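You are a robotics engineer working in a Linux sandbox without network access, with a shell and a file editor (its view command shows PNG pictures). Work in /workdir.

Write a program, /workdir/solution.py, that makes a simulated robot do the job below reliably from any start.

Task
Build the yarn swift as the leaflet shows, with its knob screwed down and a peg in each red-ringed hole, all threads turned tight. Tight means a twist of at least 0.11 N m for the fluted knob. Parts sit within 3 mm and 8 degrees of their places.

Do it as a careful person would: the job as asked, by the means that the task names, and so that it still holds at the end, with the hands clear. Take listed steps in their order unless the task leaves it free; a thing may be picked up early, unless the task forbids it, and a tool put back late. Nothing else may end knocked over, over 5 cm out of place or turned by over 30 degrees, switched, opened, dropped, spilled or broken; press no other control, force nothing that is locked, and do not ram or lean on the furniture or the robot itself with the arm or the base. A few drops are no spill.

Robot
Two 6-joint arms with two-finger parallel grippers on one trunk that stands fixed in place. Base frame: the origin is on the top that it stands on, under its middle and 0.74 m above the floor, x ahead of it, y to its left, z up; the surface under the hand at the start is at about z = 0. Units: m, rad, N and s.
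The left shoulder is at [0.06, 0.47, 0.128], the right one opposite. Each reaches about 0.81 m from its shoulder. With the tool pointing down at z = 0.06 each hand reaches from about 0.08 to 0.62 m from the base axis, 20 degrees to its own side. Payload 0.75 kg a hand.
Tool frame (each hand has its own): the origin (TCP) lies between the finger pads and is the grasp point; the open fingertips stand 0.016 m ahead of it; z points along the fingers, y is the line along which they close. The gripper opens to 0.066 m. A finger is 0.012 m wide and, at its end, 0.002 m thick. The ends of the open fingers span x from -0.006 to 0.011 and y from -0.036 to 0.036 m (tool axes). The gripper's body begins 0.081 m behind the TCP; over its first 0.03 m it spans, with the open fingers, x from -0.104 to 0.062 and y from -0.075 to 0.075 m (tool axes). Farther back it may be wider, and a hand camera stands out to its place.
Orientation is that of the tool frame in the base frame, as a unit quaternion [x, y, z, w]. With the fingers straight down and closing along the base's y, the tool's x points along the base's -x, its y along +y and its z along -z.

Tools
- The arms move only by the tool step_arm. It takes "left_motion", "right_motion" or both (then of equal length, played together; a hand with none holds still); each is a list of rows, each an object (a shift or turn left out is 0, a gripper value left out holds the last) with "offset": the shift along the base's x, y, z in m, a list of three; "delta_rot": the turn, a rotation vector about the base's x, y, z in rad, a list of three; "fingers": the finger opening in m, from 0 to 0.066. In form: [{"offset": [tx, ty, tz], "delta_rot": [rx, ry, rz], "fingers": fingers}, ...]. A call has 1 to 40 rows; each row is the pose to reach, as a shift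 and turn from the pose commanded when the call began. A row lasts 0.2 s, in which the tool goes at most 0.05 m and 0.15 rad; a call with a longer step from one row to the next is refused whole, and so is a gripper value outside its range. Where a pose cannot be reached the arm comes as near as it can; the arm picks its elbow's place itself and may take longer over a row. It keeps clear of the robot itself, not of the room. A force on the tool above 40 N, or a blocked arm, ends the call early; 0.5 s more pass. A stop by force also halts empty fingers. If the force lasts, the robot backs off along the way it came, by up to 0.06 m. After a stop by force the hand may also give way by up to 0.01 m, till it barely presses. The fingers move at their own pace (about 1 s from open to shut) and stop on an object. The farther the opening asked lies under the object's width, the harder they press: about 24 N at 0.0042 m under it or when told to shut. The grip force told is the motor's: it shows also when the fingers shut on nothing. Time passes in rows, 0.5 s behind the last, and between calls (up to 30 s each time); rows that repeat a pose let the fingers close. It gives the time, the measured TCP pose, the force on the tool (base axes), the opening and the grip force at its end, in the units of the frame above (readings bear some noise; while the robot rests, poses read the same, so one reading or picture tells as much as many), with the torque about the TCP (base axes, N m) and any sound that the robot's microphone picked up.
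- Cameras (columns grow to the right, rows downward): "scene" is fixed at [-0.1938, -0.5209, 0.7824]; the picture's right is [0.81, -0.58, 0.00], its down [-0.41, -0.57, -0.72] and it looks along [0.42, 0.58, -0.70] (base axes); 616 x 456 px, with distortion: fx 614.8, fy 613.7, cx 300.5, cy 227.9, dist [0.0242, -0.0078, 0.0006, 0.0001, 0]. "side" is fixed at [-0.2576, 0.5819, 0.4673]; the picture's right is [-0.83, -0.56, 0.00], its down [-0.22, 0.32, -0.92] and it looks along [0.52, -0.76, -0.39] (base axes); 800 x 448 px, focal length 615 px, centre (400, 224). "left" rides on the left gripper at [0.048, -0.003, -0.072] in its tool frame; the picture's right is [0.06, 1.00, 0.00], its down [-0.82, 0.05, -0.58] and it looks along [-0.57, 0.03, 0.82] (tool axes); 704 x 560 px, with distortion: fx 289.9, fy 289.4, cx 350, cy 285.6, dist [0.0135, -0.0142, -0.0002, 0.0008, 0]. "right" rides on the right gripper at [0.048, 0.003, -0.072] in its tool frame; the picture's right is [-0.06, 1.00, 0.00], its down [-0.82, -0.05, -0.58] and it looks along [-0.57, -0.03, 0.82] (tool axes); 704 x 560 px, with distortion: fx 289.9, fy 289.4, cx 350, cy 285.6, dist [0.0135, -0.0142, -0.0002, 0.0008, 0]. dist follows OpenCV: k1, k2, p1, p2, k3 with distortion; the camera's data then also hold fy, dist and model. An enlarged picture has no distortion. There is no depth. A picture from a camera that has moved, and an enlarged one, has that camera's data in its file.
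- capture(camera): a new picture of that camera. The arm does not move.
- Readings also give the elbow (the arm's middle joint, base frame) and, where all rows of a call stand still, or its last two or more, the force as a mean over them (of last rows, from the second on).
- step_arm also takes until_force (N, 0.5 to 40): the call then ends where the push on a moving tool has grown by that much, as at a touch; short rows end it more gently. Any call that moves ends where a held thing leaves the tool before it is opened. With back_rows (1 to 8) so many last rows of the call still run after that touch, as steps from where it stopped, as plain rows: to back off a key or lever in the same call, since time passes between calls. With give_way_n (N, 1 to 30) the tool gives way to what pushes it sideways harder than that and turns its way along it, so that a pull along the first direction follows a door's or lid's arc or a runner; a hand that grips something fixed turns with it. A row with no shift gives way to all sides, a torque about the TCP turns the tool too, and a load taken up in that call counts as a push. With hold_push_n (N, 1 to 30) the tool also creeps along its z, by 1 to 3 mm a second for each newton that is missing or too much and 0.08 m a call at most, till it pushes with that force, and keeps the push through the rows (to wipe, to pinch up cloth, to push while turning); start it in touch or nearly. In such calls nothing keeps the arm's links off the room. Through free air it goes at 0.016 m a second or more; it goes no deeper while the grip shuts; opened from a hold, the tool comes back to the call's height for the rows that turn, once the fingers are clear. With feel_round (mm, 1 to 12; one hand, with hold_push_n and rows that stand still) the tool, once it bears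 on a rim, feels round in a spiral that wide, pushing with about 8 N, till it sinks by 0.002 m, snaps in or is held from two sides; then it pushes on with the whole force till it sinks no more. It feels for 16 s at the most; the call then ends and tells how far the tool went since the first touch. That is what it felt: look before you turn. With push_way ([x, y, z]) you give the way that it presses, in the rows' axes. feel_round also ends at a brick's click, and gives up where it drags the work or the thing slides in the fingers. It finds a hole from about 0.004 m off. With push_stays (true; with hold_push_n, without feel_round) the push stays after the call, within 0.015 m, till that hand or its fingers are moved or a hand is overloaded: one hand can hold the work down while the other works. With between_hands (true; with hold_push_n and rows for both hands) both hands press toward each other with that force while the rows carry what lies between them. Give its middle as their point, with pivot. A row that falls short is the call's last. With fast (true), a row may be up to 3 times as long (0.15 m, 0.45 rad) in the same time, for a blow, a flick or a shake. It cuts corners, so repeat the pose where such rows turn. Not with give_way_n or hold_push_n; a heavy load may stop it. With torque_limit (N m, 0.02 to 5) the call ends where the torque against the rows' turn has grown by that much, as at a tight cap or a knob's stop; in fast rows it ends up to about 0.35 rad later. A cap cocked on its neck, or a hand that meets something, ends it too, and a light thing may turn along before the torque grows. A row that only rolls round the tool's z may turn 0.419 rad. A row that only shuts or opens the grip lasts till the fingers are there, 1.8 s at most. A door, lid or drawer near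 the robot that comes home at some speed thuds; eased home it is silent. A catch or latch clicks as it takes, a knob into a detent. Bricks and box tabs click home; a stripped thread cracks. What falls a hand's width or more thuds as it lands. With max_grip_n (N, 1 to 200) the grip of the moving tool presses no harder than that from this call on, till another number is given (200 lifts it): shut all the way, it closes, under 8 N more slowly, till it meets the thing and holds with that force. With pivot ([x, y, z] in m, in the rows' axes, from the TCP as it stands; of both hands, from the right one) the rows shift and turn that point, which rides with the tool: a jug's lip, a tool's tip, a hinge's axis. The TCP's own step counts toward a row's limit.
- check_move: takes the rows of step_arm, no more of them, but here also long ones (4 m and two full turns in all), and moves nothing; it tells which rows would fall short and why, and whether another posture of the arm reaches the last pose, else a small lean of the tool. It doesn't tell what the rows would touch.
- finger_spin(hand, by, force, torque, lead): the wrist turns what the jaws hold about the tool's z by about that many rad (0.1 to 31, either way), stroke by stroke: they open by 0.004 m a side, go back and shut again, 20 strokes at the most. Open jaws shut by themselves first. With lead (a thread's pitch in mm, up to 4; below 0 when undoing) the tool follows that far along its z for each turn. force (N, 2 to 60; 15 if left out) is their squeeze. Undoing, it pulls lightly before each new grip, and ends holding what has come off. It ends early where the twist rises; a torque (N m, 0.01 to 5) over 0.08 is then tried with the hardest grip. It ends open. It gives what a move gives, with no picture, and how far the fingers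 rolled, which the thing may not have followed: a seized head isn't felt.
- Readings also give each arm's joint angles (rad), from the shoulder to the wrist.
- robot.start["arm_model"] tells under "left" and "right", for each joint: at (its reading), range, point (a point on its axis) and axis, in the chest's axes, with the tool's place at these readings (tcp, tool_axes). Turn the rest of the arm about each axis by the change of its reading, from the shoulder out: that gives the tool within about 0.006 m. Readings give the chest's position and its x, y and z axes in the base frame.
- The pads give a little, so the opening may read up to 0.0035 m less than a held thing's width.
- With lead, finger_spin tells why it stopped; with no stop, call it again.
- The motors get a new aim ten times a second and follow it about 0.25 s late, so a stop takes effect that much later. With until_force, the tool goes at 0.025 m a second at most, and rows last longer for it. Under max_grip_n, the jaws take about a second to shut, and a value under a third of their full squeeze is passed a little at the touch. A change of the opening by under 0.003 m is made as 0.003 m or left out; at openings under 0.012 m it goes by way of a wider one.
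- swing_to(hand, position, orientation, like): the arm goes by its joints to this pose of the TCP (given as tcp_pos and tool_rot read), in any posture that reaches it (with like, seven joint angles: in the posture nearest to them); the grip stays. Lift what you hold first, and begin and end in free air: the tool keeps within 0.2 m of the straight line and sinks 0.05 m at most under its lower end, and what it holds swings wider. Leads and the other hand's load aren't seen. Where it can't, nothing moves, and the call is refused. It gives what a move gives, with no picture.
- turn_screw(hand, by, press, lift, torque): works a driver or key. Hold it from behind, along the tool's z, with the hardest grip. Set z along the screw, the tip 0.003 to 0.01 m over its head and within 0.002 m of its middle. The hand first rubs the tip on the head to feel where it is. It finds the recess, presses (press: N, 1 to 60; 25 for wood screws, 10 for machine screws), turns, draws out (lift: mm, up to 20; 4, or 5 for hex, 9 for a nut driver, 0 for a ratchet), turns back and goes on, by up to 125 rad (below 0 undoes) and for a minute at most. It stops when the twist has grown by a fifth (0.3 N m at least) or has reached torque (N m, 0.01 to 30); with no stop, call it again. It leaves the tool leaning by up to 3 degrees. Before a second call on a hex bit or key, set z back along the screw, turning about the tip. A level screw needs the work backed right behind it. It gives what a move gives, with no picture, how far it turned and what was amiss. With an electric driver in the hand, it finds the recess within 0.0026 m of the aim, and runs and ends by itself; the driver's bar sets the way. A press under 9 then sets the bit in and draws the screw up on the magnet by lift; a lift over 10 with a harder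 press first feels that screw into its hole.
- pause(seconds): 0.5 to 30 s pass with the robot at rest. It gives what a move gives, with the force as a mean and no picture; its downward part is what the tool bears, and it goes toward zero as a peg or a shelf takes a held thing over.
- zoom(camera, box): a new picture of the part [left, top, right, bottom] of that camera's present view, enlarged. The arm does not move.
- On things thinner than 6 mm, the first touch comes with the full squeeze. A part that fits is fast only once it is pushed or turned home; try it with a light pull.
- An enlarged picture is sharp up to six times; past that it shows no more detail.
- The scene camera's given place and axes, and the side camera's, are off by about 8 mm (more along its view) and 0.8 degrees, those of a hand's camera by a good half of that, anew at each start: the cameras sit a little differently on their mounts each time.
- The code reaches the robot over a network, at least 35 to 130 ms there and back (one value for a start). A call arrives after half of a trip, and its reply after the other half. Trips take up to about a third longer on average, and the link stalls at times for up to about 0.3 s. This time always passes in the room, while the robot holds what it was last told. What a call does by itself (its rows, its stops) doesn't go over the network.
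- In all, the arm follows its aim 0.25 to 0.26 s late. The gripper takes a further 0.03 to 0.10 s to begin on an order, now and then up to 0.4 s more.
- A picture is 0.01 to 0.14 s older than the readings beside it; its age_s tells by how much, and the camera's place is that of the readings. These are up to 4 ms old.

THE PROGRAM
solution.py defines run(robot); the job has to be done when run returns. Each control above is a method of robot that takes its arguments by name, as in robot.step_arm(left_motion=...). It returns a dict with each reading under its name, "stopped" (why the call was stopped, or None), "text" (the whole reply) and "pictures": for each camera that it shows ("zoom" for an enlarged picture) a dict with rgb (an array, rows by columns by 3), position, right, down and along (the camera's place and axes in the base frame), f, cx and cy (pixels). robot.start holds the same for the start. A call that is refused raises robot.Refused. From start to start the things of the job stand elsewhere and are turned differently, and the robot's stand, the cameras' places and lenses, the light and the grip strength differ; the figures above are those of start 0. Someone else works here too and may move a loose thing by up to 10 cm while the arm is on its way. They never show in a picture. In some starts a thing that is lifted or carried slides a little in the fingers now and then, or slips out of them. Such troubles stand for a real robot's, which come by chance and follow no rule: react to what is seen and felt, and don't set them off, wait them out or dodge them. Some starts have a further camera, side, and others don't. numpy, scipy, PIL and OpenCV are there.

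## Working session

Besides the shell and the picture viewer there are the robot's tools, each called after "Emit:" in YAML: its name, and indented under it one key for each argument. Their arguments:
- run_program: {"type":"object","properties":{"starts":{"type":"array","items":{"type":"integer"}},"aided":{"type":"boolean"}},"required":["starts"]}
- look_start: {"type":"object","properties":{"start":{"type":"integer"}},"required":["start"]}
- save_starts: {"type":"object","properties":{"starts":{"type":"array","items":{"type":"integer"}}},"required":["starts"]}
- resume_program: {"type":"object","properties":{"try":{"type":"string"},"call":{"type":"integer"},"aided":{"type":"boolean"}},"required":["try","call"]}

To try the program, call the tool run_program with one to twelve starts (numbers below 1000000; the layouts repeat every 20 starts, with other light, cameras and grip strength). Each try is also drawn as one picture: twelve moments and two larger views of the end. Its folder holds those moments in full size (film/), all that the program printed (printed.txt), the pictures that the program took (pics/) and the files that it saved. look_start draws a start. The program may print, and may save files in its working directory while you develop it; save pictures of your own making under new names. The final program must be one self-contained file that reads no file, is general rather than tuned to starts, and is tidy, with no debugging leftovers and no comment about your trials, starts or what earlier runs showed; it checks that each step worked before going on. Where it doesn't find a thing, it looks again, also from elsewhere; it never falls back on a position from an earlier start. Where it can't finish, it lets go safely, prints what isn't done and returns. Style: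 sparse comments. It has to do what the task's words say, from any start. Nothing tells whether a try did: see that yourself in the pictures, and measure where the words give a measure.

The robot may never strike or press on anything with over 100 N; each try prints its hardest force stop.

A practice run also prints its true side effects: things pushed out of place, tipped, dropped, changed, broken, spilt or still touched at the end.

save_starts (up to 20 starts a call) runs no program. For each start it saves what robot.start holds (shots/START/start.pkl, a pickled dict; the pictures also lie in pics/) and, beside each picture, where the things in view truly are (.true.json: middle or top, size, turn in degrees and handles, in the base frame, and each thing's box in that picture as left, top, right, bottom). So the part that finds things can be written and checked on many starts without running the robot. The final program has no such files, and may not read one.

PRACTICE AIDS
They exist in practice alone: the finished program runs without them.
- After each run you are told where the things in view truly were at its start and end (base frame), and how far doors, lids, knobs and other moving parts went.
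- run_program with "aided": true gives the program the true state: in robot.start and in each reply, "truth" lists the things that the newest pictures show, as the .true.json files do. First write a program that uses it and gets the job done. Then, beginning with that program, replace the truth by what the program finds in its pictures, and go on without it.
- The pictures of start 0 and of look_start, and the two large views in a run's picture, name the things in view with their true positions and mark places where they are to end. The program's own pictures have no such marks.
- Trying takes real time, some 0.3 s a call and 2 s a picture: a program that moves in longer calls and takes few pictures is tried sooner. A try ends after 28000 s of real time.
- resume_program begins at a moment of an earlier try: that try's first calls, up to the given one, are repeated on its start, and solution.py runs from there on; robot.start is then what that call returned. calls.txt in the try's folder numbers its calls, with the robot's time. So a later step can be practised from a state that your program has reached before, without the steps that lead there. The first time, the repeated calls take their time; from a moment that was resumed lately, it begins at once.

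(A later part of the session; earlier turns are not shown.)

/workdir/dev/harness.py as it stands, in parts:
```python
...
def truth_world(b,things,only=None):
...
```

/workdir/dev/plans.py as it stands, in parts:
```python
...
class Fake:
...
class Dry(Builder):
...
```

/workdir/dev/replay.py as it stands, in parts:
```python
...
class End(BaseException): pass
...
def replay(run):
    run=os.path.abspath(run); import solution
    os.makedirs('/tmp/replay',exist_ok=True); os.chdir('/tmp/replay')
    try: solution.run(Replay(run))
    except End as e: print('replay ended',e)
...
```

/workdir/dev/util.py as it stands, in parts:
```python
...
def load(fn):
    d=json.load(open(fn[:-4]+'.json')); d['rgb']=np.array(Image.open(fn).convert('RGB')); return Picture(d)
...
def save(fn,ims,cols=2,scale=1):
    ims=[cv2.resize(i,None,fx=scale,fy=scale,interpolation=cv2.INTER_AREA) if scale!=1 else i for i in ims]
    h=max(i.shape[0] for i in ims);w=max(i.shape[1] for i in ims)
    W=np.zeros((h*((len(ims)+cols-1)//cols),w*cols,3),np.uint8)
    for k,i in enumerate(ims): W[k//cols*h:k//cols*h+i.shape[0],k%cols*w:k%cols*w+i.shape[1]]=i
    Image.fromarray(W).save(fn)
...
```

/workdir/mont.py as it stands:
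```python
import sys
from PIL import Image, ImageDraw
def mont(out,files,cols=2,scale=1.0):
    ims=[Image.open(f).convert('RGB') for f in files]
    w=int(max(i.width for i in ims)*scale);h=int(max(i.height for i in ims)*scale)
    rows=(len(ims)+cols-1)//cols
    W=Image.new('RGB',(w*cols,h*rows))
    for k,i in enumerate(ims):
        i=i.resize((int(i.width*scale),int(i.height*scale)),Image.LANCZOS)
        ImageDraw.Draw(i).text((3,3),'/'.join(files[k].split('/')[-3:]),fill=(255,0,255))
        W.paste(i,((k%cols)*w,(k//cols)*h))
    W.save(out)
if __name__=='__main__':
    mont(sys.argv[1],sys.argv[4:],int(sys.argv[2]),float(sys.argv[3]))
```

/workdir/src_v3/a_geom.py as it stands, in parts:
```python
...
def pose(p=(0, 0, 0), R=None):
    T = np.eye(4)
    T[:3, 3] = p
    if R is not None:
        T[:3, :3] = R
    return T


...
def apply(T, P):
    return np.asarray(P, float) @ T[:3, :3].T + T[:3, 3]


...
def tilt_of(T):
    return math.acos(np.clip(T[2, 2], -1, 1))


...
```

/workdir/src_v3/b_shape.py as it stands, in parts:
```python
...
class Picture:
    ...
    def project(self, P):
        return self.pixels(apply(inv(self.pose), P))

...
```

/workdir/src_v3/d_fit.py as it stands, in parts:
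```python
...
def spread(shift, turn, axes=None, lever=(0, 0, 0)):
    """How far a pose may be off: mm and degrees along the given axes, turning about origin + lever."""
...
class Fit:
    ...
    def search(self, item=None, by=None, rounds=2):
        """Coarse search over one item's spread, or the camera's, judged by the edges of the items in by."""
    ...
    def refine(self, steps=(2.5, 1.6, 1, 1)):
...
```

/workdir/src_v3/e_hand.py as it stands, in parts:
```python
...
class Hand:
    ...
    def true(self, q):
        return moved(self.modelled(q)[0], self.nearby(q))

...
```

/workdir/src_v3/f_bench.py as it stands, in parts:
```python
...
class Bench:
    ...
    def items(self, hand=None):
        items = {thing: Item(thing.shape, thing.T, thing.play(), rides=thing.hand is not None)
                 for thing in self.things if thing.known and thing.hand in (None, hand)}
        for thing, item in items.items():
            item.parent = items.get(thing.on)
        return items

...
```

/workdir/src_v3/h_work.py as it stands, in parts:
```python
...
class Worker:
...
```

View /tmp/m.png

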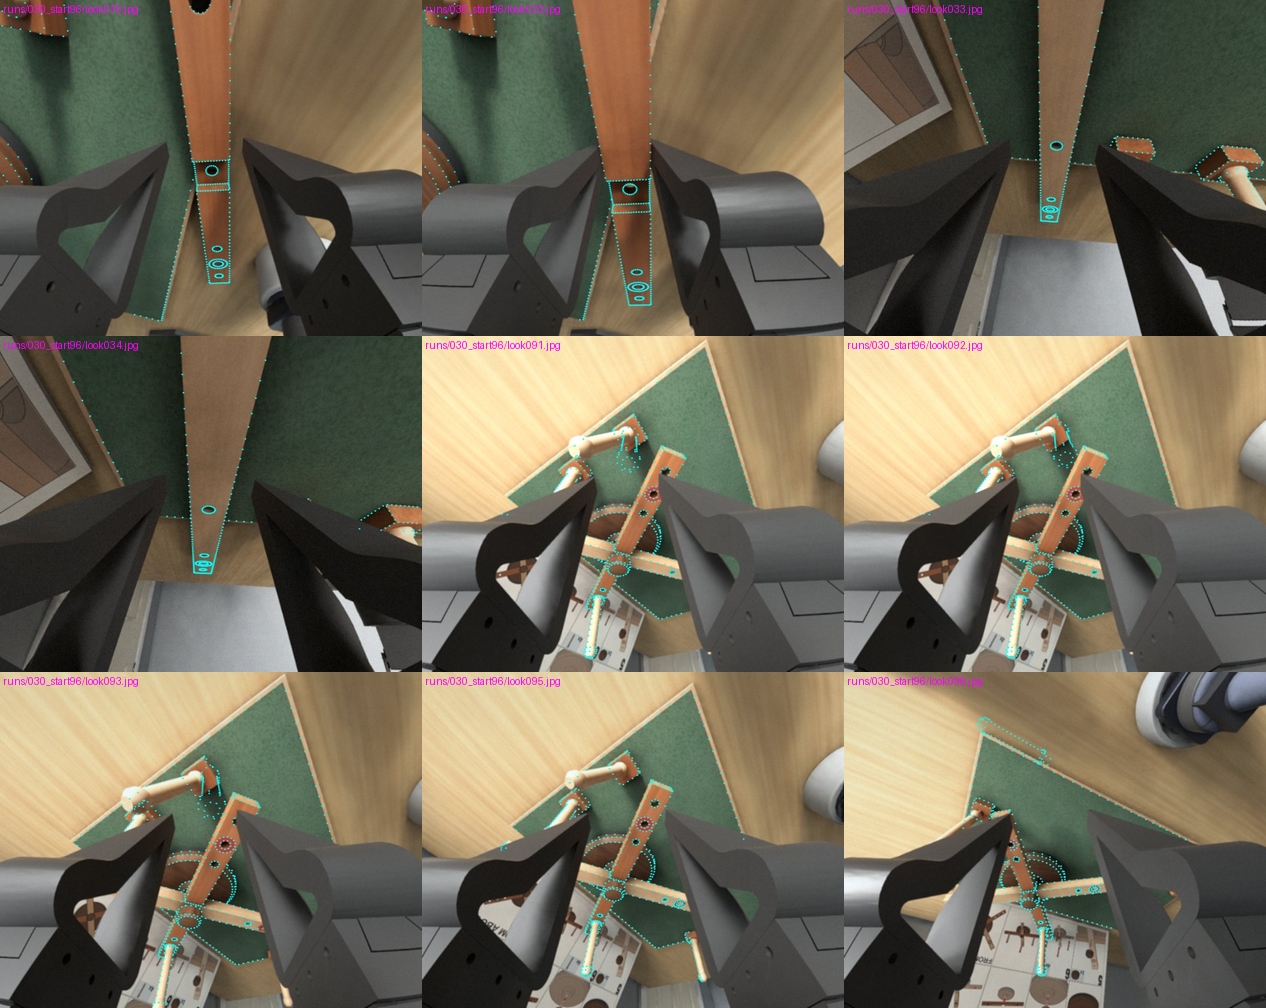

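```bash
cd /workdir && head -c 1500 runs/030_start104/printed.txt; echo; sed -n '26,32p;46,70p' runs/030_start104/looks.txt | cut -c1-150; python mont.py /tmp/m.png 3 0.6 runs/030_start104/look0{28,29,30,48,55,58,66,67,68}.jpg
```

```text
{kno F0.44 [76, -248, 9]}
washer l c4 t0 @23: 33 25 10 4 1 r-0 r-1
brown r c7 t0 @57: 15 3 -1
brown r c5 t20 @77: <slid [-2, 0, -2] [0, -6, 0] L29> <slid [-1, 0, -4] [0, -9, 0] L30> ![out of reach L30] <slid [-1, 0, -3] [0, -6, 0] L31> 17 <slid [0, 0, 2] [0, 4, 0] L33> 4 -0 ![the brown bar has to be taken differently L34]
brown r c5 t20 @116: <slid [-1, 0, -2] [0, -6, 0] L39> <slid [-1, 0, -3] [0, -6, 0] L40> ![out of reach L40] 14 9 4 0 ![the brown bar has to be taken differently L45]
brown r c5 t20 @160: <slid [0, -2, -1] [-1, 0, 0] L48> 27 25 21 16 r5 r5 r2 r2
pale l c1 t10 @196: 18 15 10 10 ![the pale bar is not where it was left L69] {bas F0.47 [326, 77, 9]} {pal F0.52 [378, 116, 10]} {bas l0.48 [327, 77, 9]} {bas l0.47 [327, 77, 9]} {bas l0.41 [326, 77, 9]} {bas l0.45 [326, 77, 9]} ![not found: brown bar, base, pale bar L87] {bas F0.48 [327, 77, 9]} {pal F0.52 [379, 116, 10]} {bas l0.48 [327, 77, 9]} {bas l0.47 [327, 77, 9]} {bas l0.48 [326, 77, 9]} {bas l0.42 [327, 77, 9]} {bas l0.40 [327, 77, 9]} {bas r0.46 [326, 77, 9]} ![not found: brown bar, base, pale bar L105] {pal F0.53 [379, 116, 10]} {bas l0.47 [327, 77, 9]} {bas l0.47 [327, 77, 9]} {bas l0.51 [326, 77, 9]} {bro l0.55 [329, 82, 52]} {bas r0.41 [323, 60, 9]} ![not found: brown bar, base, pale bar L123] {pal F0.54 [379, 115, 10]} {bas l0.45 [327, 77, 9]} {bas l0.45 [327, 77, 9]} {bas l0.50 [326, 77, 9]} {bro l0.58 [329, 82, 52]} {bro l0.50 [329, 77, 51]} {bas r0.50 [326, 77, 9]} ![not found: brown bar, base, pal
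look26 @79 r d=1.4mm 0.4deg boa:1.00/46 *bro:0.89/279 kno:0.65/17 peg:0.92/28
look27 @81 r d=0.3mm 0.1deg boa:0.97/33 *bro:0.87/320
look28 @87 r d=0.0mm 0.0deg boa:1.00/35 *^bro:0.78/347
look29 @89 r d=1.9mm 0.4deg boa:0.97/67 *bas:0.86/180 ^bro:0.93/359 pal:0.98/151
look30 @99 r d=0.4mm 0.2deg boa:0.96/54 *bas:0.90/172 ^bro:0.93/377 pal:0.98/155
look31 @105 r d=0.0mm 0.0deg ^bro:0.91/381
look32 @107 r d=0.0mm 0.0deg ^bro:0.92/381
look46 @162 r d=0.7mm 0.4deg boa:0.94/16 *bro:0.86/284
look47 @164 r d=0.3mm 0.1deg *bro:0.83/320
look48 @168 r d=0.0mm 0.0deg *^bro:0.83/345
look49 @171 r d=1.0mm 0.3deg boa:0.96/60 *bas:0.89/174 ^bro:0.93/348 pal:0.98/145
look50 @179 r d=0.5mm 0.1deg boa:0.96/57 *bas:0.88/172 ^bro:0.89/357 pal:0.97/144
look51 @181 r d=0.1mm 0.1deg boa:0.95/51 bas:0.89/172 ^bro:0.92/359 pal:1.00/144
look52 @183 r d=0.4mm 0.1deg boa:0.95/47 bas:0.88/174 ^bro:0.88/360 pal:0.98/147
look53 @185 r d=0.4mm 0.1deg boa:0.96/46 bas:0.85/176 ^bro:0.92/360 pal:1.00/141
look54 @187 r d=0.2mm 0.1deg boa:0.85/41 bas:0.91/197 ^bro:0.91/356 pal:1.00/133
look55 @189 r d=0.3mm 0.1deg boa:0.83/35 bas:0.85/227 *bro:0.89/332 pal:0.94/133
look56 @191 r d=0.4mm 0.0deg boa:0.91/35 bas:0.81/237 *bro:0.88/332 pal:0.98/133
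look57 @193 r d=0.2mm 0.1deg boa:0.94/35 bas:0.81/239 *bro:0.86/389 pal:0.98/134
look58 @196 r d=0.5mm 0.2deg boa:0.95/83 bas:0.84/233 *bro:0.79/317 pal:1.00/131
look59 @200 l d=0.7mm 0.3deg boa:1.00/85 bas:0.91/22 bro:0.79/104 *pal:0.95/220 peg:0.83/30
look60 @202 l d=0.6mm 0.1deg boa:0.98/72 bas:0.89/19 bro:0.81/82 *pal:0.97/252
look61 @210 l d=0.3mm 0.5deg boa:0.93/59 bro:0.86/75 *^pal:0.89/285
look62 @212 l d=0.3mm 0.3deg boa:1.00/34 *bas:0.92/128 bro:0.95/123 ^pal:0.53/285
look63 @213 l d=0.2mm 0.0deg boa:1.00/35 bas:0.89/128 *bro:0.96/122 ^pal:0.51/285
look64 @217 l d=0.4mm 0.1deg boa:1.00/35 *bas:0.86/133 bro:0.88/88 ^pal:0.53/285
look65 @219 l d=0.5mm 0.1deg boa:1.00/34 bas:0.86/136 bro:0.84/55 ^pal:0.53/285
look66 @221 l d=0.4mm 0.0deg boa:1.00/36 bas:0.90/136 bro:0.81/43 ^pal:0.49/285
look67 @223 l d=0.5mm 0.1deg boa:1.00/37 bas:0.89/148 bro:0.97/30 ^pal:0.46/272
look68 @225 l d=0.2mm 0.1deg boa:1.00/36 bas:0.89/150 bro:0.97/29 ^pal:0.46/270
look69 @227 l d=0.3mm 0.2deg boa:1.00/39 bas:0.90/147 bro:1.00/29 *pal:0.43/273
look70 @231 l d=0.6mm 0.1deg boa:0.79/62 bas:0.45/266 bro:0.65/285
```

View /tmp/m.png

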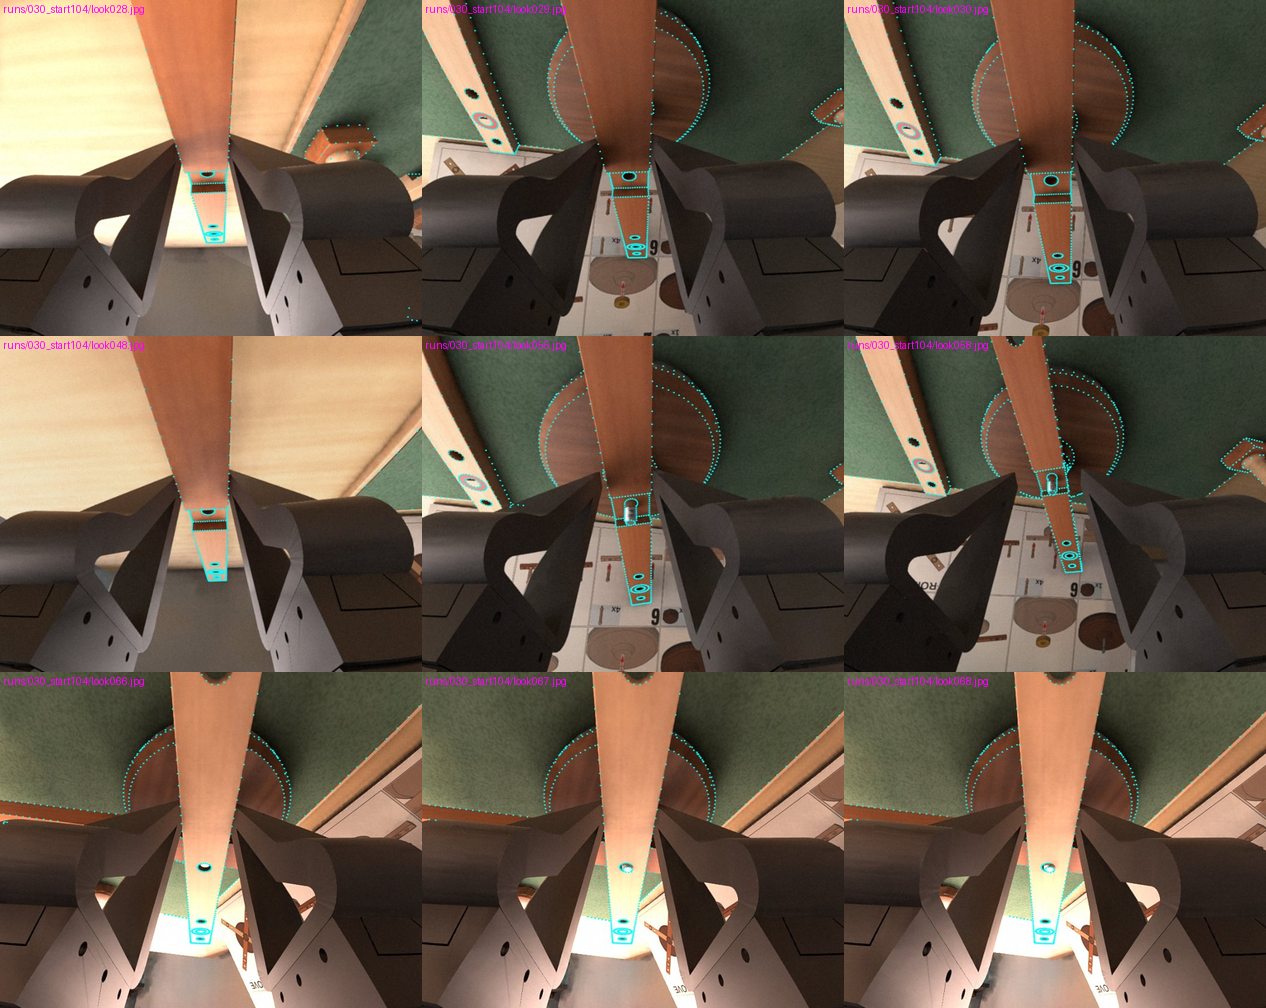

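```bash
cd /workdir && cat > dev/t15.py <<'EOF'
from replay import *
import harness as H
from harness import *
old=Worker.take
def take(s,t,plan):
    try: old(s,t,plan)
    finally:
        h=plan.hand
        if h.held:
            a=apply(inv(h.grip),TIP)/MM; w=apply(plan.grip,TIP)/MM
            print('  take',t.name,h.name,'planned tip',w,'got',a,'tilt %.1f/%.1f'%(tilt_of(plan.grip@pose(R=DOWN))/DEG,tilt_of(h.grip@pose(R=DOWN))/DEG),'w %.1f'%(h.width/MM),flush=True)
            if len(s.robot.L)>int(sys.argv[2]): raise End('enough')
Worker.take=take; H.flush=lambda:None
replay(sys.argv[1])
EOF
export OMP_NUM_THREADS=1 OPENBLAS_NUM_THREADS=1; cd dev; (timeout 550 python t15.py ../runs/030_start104 190 > /tmp/a.txt 2>&1 &  timeout 550 python t15.py ../runs/030_start88 370; wait; cat /tmp/a.txt); cd ..; sed -n '84,101p' runs/030_start88/looks.txt | cut -c1-150
python - <<'EOF'
from PIL import Image
ims=[Image.open('/workdir/runs/030_start88/look%03d.jpg'%k).crop((230,170,470,470)).resize((400,500),Image.LANCZOS) for k in (86,87,91,92,97,98)]
W=Image.new('RGB',(1200,1000))
for k,i in enumerate(ims): W.paste(i,(k%3*400,k//3*500))
W.save('/tmp/m.png')
EOF
```

```text
  take washer left planned tip [0. 0. 1.] got [-0.3 -0.2  1. ] tilt 0.0/0.7 w 28.8
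  take brown bar left planned tip [-27.   0.   3.] got [-26.7   0.1   2.4] tilt 0.0/0.9 w 25.2
  take pale bar left planned tip [-37.3   0.    3.9] got [-37.5   0.3   1.4] tilt 10.0/10.1 w 25.2
  take knob right planned tip [-3.  0.  5.] got [-4.2 -0.2  3.8] tilt 0.0/0.5 w 32.5
  take peg right planned tip [ 0.  0. 68.] got [ 0.8 -0.  66.2] tilt 0.0/0.3 w 12.5
  take peg right planned tip [ 0.  0. 68.] got [-0.3 -0.1 66. ] tilt 0.0/0.7 w 12.6
  take peg left planned tip [ 0.  0. 68.] got [ 0.9  0.1 65.4] tilt 0.0/0.9 w 12.6
  take peg left planned tip [ 0.  0. 68.] got [-0.5 -0.1 65.1] tilt 0.0/0.8 w 12.5
left: 0 calls 407
  take washer left planned tip [0. 0. 1.] got [-1.9 -0.1  0.4] tilt 0.0/0.8 w 28.8
  take brown bar right planned tip [0. 0. 3.] got [-1.1 -0.1  1.7] tilt 0.0/0.3 w 25.5
  take brown bar right planned tip [-25.8   0.    4.7] got [-25.3  -0.1   2.8] tilt 20.0/20.3 w 25.2
  take brown bar right planned tip [-25.8   0.    4.7] got [-24.1  -0.    4.6] tilt 20.0/20.0 w 25.2
  take brown bar right planned tip [-25.8   0.    4.7] got [-26.3  -0.2   2.4] tilt 20.0/19.6 w 25.2
  take pale bar left planned tip [-37.3   0.    3.9] got [-37.5   0.1   2.9] tilt 10.0/10.1 w 25.2
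replay ended enough
look84 @290 l d=0.4mm 0.1deg boa:0.92/121 pal:0.91/78 *^peg:0.80/87 peg:0.78/23 peg:0.00/23
look85 @292 l d=1.2mm 0.4deg boa:0.97/50 bas:0.70/137 bro:0.91/53 *pal:0.98/132 kno:0.71/66 ^peg:0.82/87
look86 @299 l d=0.3mm 0.2deg boa:1.00/49 bas:0.75/138 bro:1.00/54 *pal:1.00/137 kno:0.66/67 ^peg:0.77/86
look87 @301 l d=0.3mm 0.1deg boa:1.00/49 bas:0.75/138 bro:0.90/52 *pal:1.00/119 kno:0.66/67 ^peg:0.50/85
look88 @308 l d=2.4mm 0.6deg boa:0.89/61 bas:0.69/121 bro:0.92/51 *pal:0.97/116 kno:0.68/69 ^peg:0.63/85
look89 @310 l d=0.1mm 0.1deg boa:0.97/59 bas:0.72/119 bro:0.93/56 pal:0.97/119 kno:0.69/70 ^peg:0.58/84
look90 @312 l d=0.3mm 0.1deg boa:0.95/59 bas:0.76/116 bro:0.91/56 pal:0.97/117 kno:0.67/70 ^peg:0.55/85
look91 @319 l d=0.5mm 0.1deg boa:0.97/62 bas:0.75/115 bro:0.96/55 *pal:0.93/148 kno:0.69/70 ^peg:0.80/85
look92 @322 l d=0.3mm 0.1deg boa:0.91/52 bas:0.75/138 bro:0.94/52 *pal:1.00/119 kno:0.68/67 ^peg:0.55/85
look93 @327 l d=0.4mm 0.0deg boa:0.95/61 bas:0.73/113 bro:1.00/52 *pal:0.94/118 kno:0.68/69 ^peg:0.57/85
look94 @329 l d=0.2mm 0.0deg boa:0.97/58 bas:0.76/118 bro:0.98/54 pal:0.98/132 kno:0.64/70 ^peg:0.78/84
look95 @331 l d=0.3mm 0.1deg boa:0.94/59 bas:0.68/117 bro:0.98/52 pal:0.96/132 kno:0.66/70 ^peg:0.83/84
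look96 @339 l d=2.1mm 0.5deg boa:1.00/51 bas:0.70/130 bro:0.94/54 *pal:0.97/119 kno:0.59/69 ^peg:0.47/86
look97 @343 l d=2.0mm 0.5deg boa:0.96/71 bas:0.71/112 bro:0.98/57 *pal:0.94/145 kno:0.69/70 ^peg:0.75/84
look98 @347 l d=0.6mm 0.1deg boa:0.90/51 bas:0.74/137 bro:0.98/52 *pal:0.94/119 kno:0.66/69 ^peg:0.52/85
look99 @349 l d=0.4mm 0.1deg boa:0.88/52 bas:0.64/136 bro:0.94/53 pal:0.97/118 kno:0.70/71 ^peg:0.60/85
look100 @351 l d=0.4mm 0.1deg boa:0.90/49 bas:0.70/131 bro:0.96/52 pal:0.93/123 kno:0.67/71 ^peg:0.62/85 peg:0.18/17
look101 @353 l d=0.4mm 0.0deg boa:0.94/51 bas:0.75/134 bro:0.94/52 pal:0.93/125 kno:0.64/72 ^peg:0.75/84 peg:0.16/19
```

View /tmp/m.png

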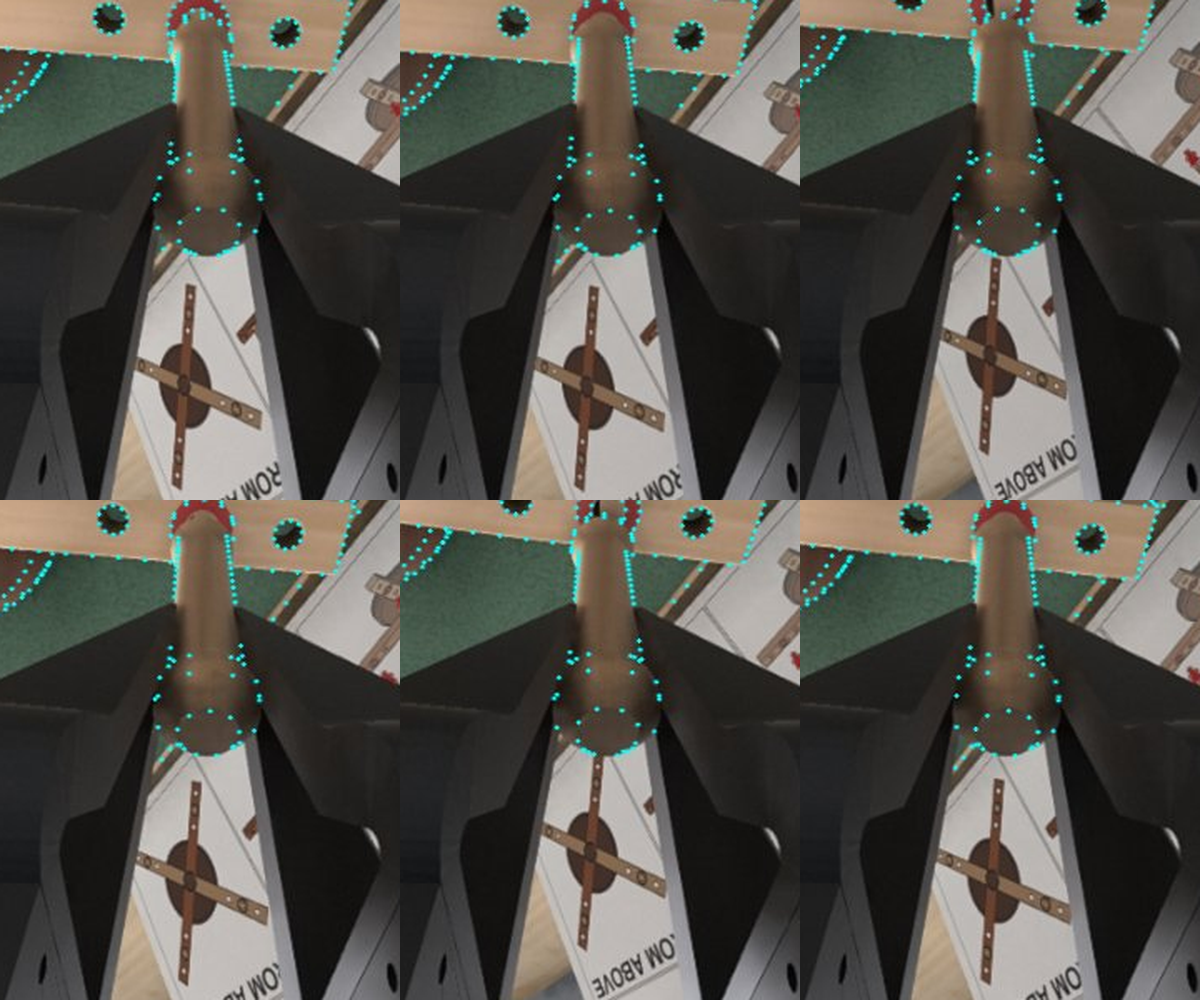

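```bash
cd /workdir && ls runs/030_start104/film; python mont.py /tmp/m.png 2 0.9 runs/030_start104/look058.jpg runs/030_start104/look060.jpg runs/030_start104/look070.jpg runs/030_start104/look075.jpg; ls runs/030_start104/pics | grep -v json | grep -E 'zoom|side' | head
```

```text
00_0s.png
01_42s.png
02_96s.png
03_155s.png
04_223s.png
05_364s.png
06_512s.png
07_801s.png
08_946s.png
09_1109s.png
10_1376s.png
11_1600s.png
000_side.png
002_zoom.png
003_zoom.png
270_zoom.png
271_zoom.png
330_zoom.png
331_zoom.png
388_zoom.png
389_zoom.png
445_zoom.png
```

View /tmp/m.png

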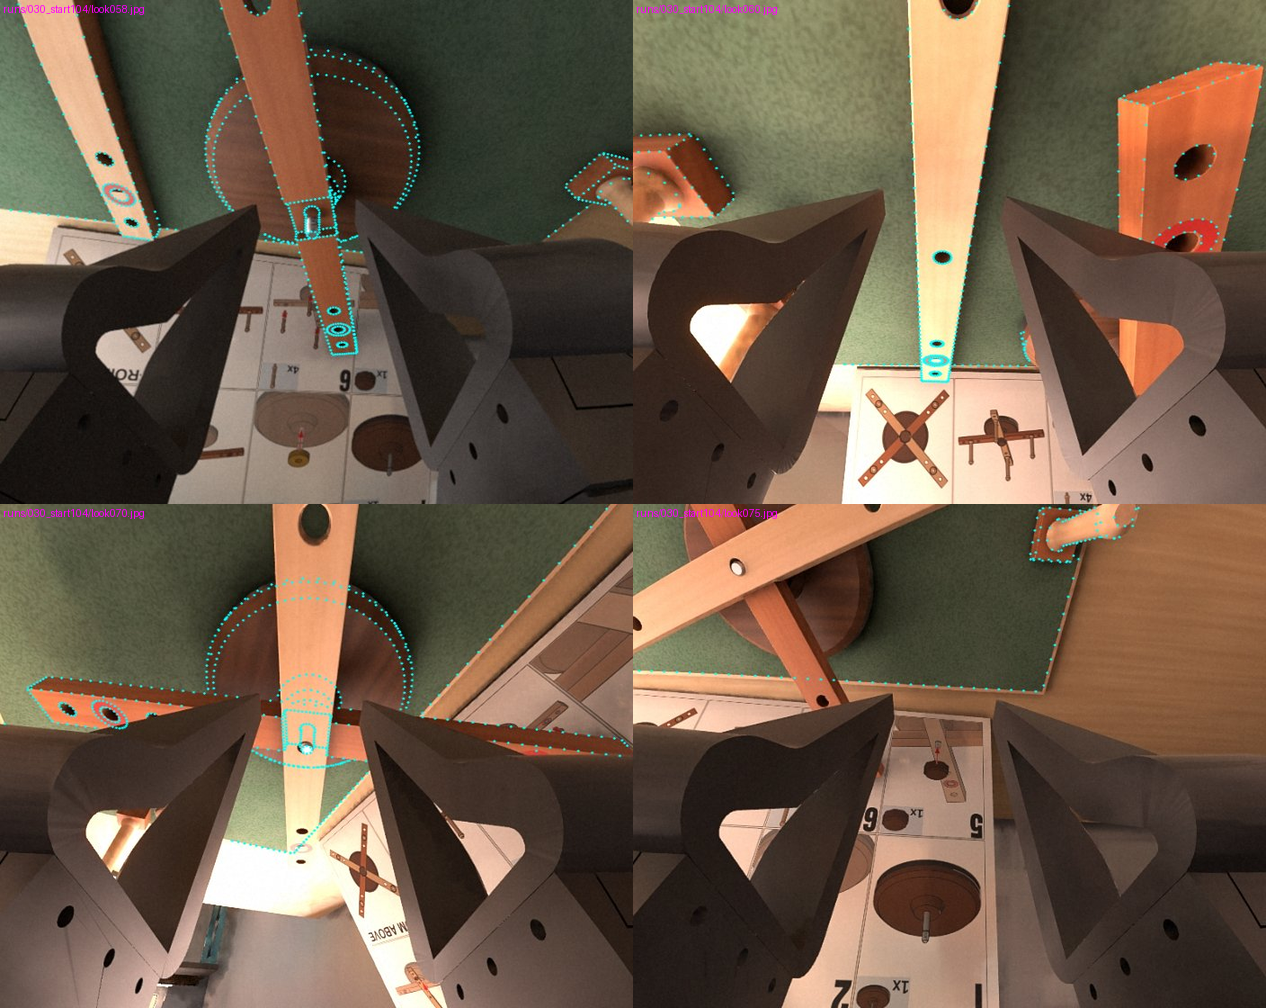

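```bash
cd /workdir && python - <<'EOF'
import json,glob
for n in (0,4,15):
  for f in sorted(glob.glob(f'shots/{n}/pics/*scene.true.json')):
    for t in json.load(open(f))['things']:
        if 'leaflet' in t['name'] or 'board' in t['name']: print(n,t)
EOF
cat > dev/t16.py <<'EOF'
from plans import *
for n in (4,):
    B=Dry(Fake(n)); b=B.bench; th={}
    for f in glob.glob(f'/workdir/shots/{n}/pics/*.true.json'):
        for t in json.load(open(f))['things']: th[t['name']+str(t['centre'])]=t
    truth_world(b,th.values()); ims=[]
    for c in ('scene','side'):
        p=Picture(B.robot.start['pictures'][c]); Fit([p],list(b.items().values()),spread(10,.9)).search().refine()
        im=cv2.resize(p.rgb,None,fx=2,fy=2,interpolation=cv2.INTER_CUBIC)
        for (x0,z0,x1,z1,col) in ((170,0,330,270,(255,0,0)),(190,0,330,266,(0,0,255))):
          for y in (-210,210):
            uv=(p.project(apply(b.board.T,np.array([(x0,y-9,z0),(x1,y-9,z1),(x1,-y-9,z1)])*MM))+.5)*2-.5
            cv2.polylines(im,[uv.round().astype(np.int32)],False,col,1); 
          uv=(p.project(apply(b.board.T,np.array([(x0,-219,z0),(x0,201,z0)])*MM))+.5)*2-.5; cv2.polylines(im,[uv.round().astype(np.int32)],False,col,1)
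        ims.append(im)
    Image.fromarray(np.vstack([ims[0][:600],ims[1][:600,:1232]])).save('/tmp/m.png')
EOF
cd dev; python t16.py
```

```text
0 {'name': 'green felt board', 'centre': [0.26, 0.0, 0.013], 'size': [0.52, 0.33, 0.025], 'yaw': -90.0, 'tilt': 0, 'foot_top_z': [0.0, 0.025], 'box': [178, 165, 520, 452]}
0 {'name': 'swift leaflet', 'centre': [0.53, 0.0, 0.133], 'size': [0.42, 0.193, 0.265], 'yaw': -90.0, 'tilt': 0, 'foot_top_z': [0.0, 0.265], 'box': [340, 37, 614, 314]}
4 {'name': 'swift leaflet', 'centre': [0.53, 0.05, 0.133], 'size': [0.42, 0.193, 0.265], 'yaw': -90.0, 'tilt': 0, 'foot_top_z': [0.0, 0.265], 'box': [238, -6, 493, 221]}
4 {'name': 'green felt board', 'centre': [0.257, 0.059, 0.013], 'size': [0.52, 0.33, 0.025], 'yaw': -90.0, 'tilt': 0, 'foot_top_z': [0.0, 0.025], 'box': [86, 118, 436, 378]}
15 {'name': 'green felt board', 'centre': [0.348, 0.101, 0.013], 'size': [0.52, 0.33, 0.025], 'yaw': -88.0, 'tilt': 0, 'foot_top_z': [0.0, 0.025], 'box': [174, 160, 545, 453]}
15 {'name': 'swift leaflet', 'centre': [0.63, 0.05, 0.133], 'size': [0.42, 0.193, 0.265], 'yaw': -90.0, 'tilt': 0, 'foot_top_z': [0.0, 0.265], 'box': [356, 26, 608, 306]}
```

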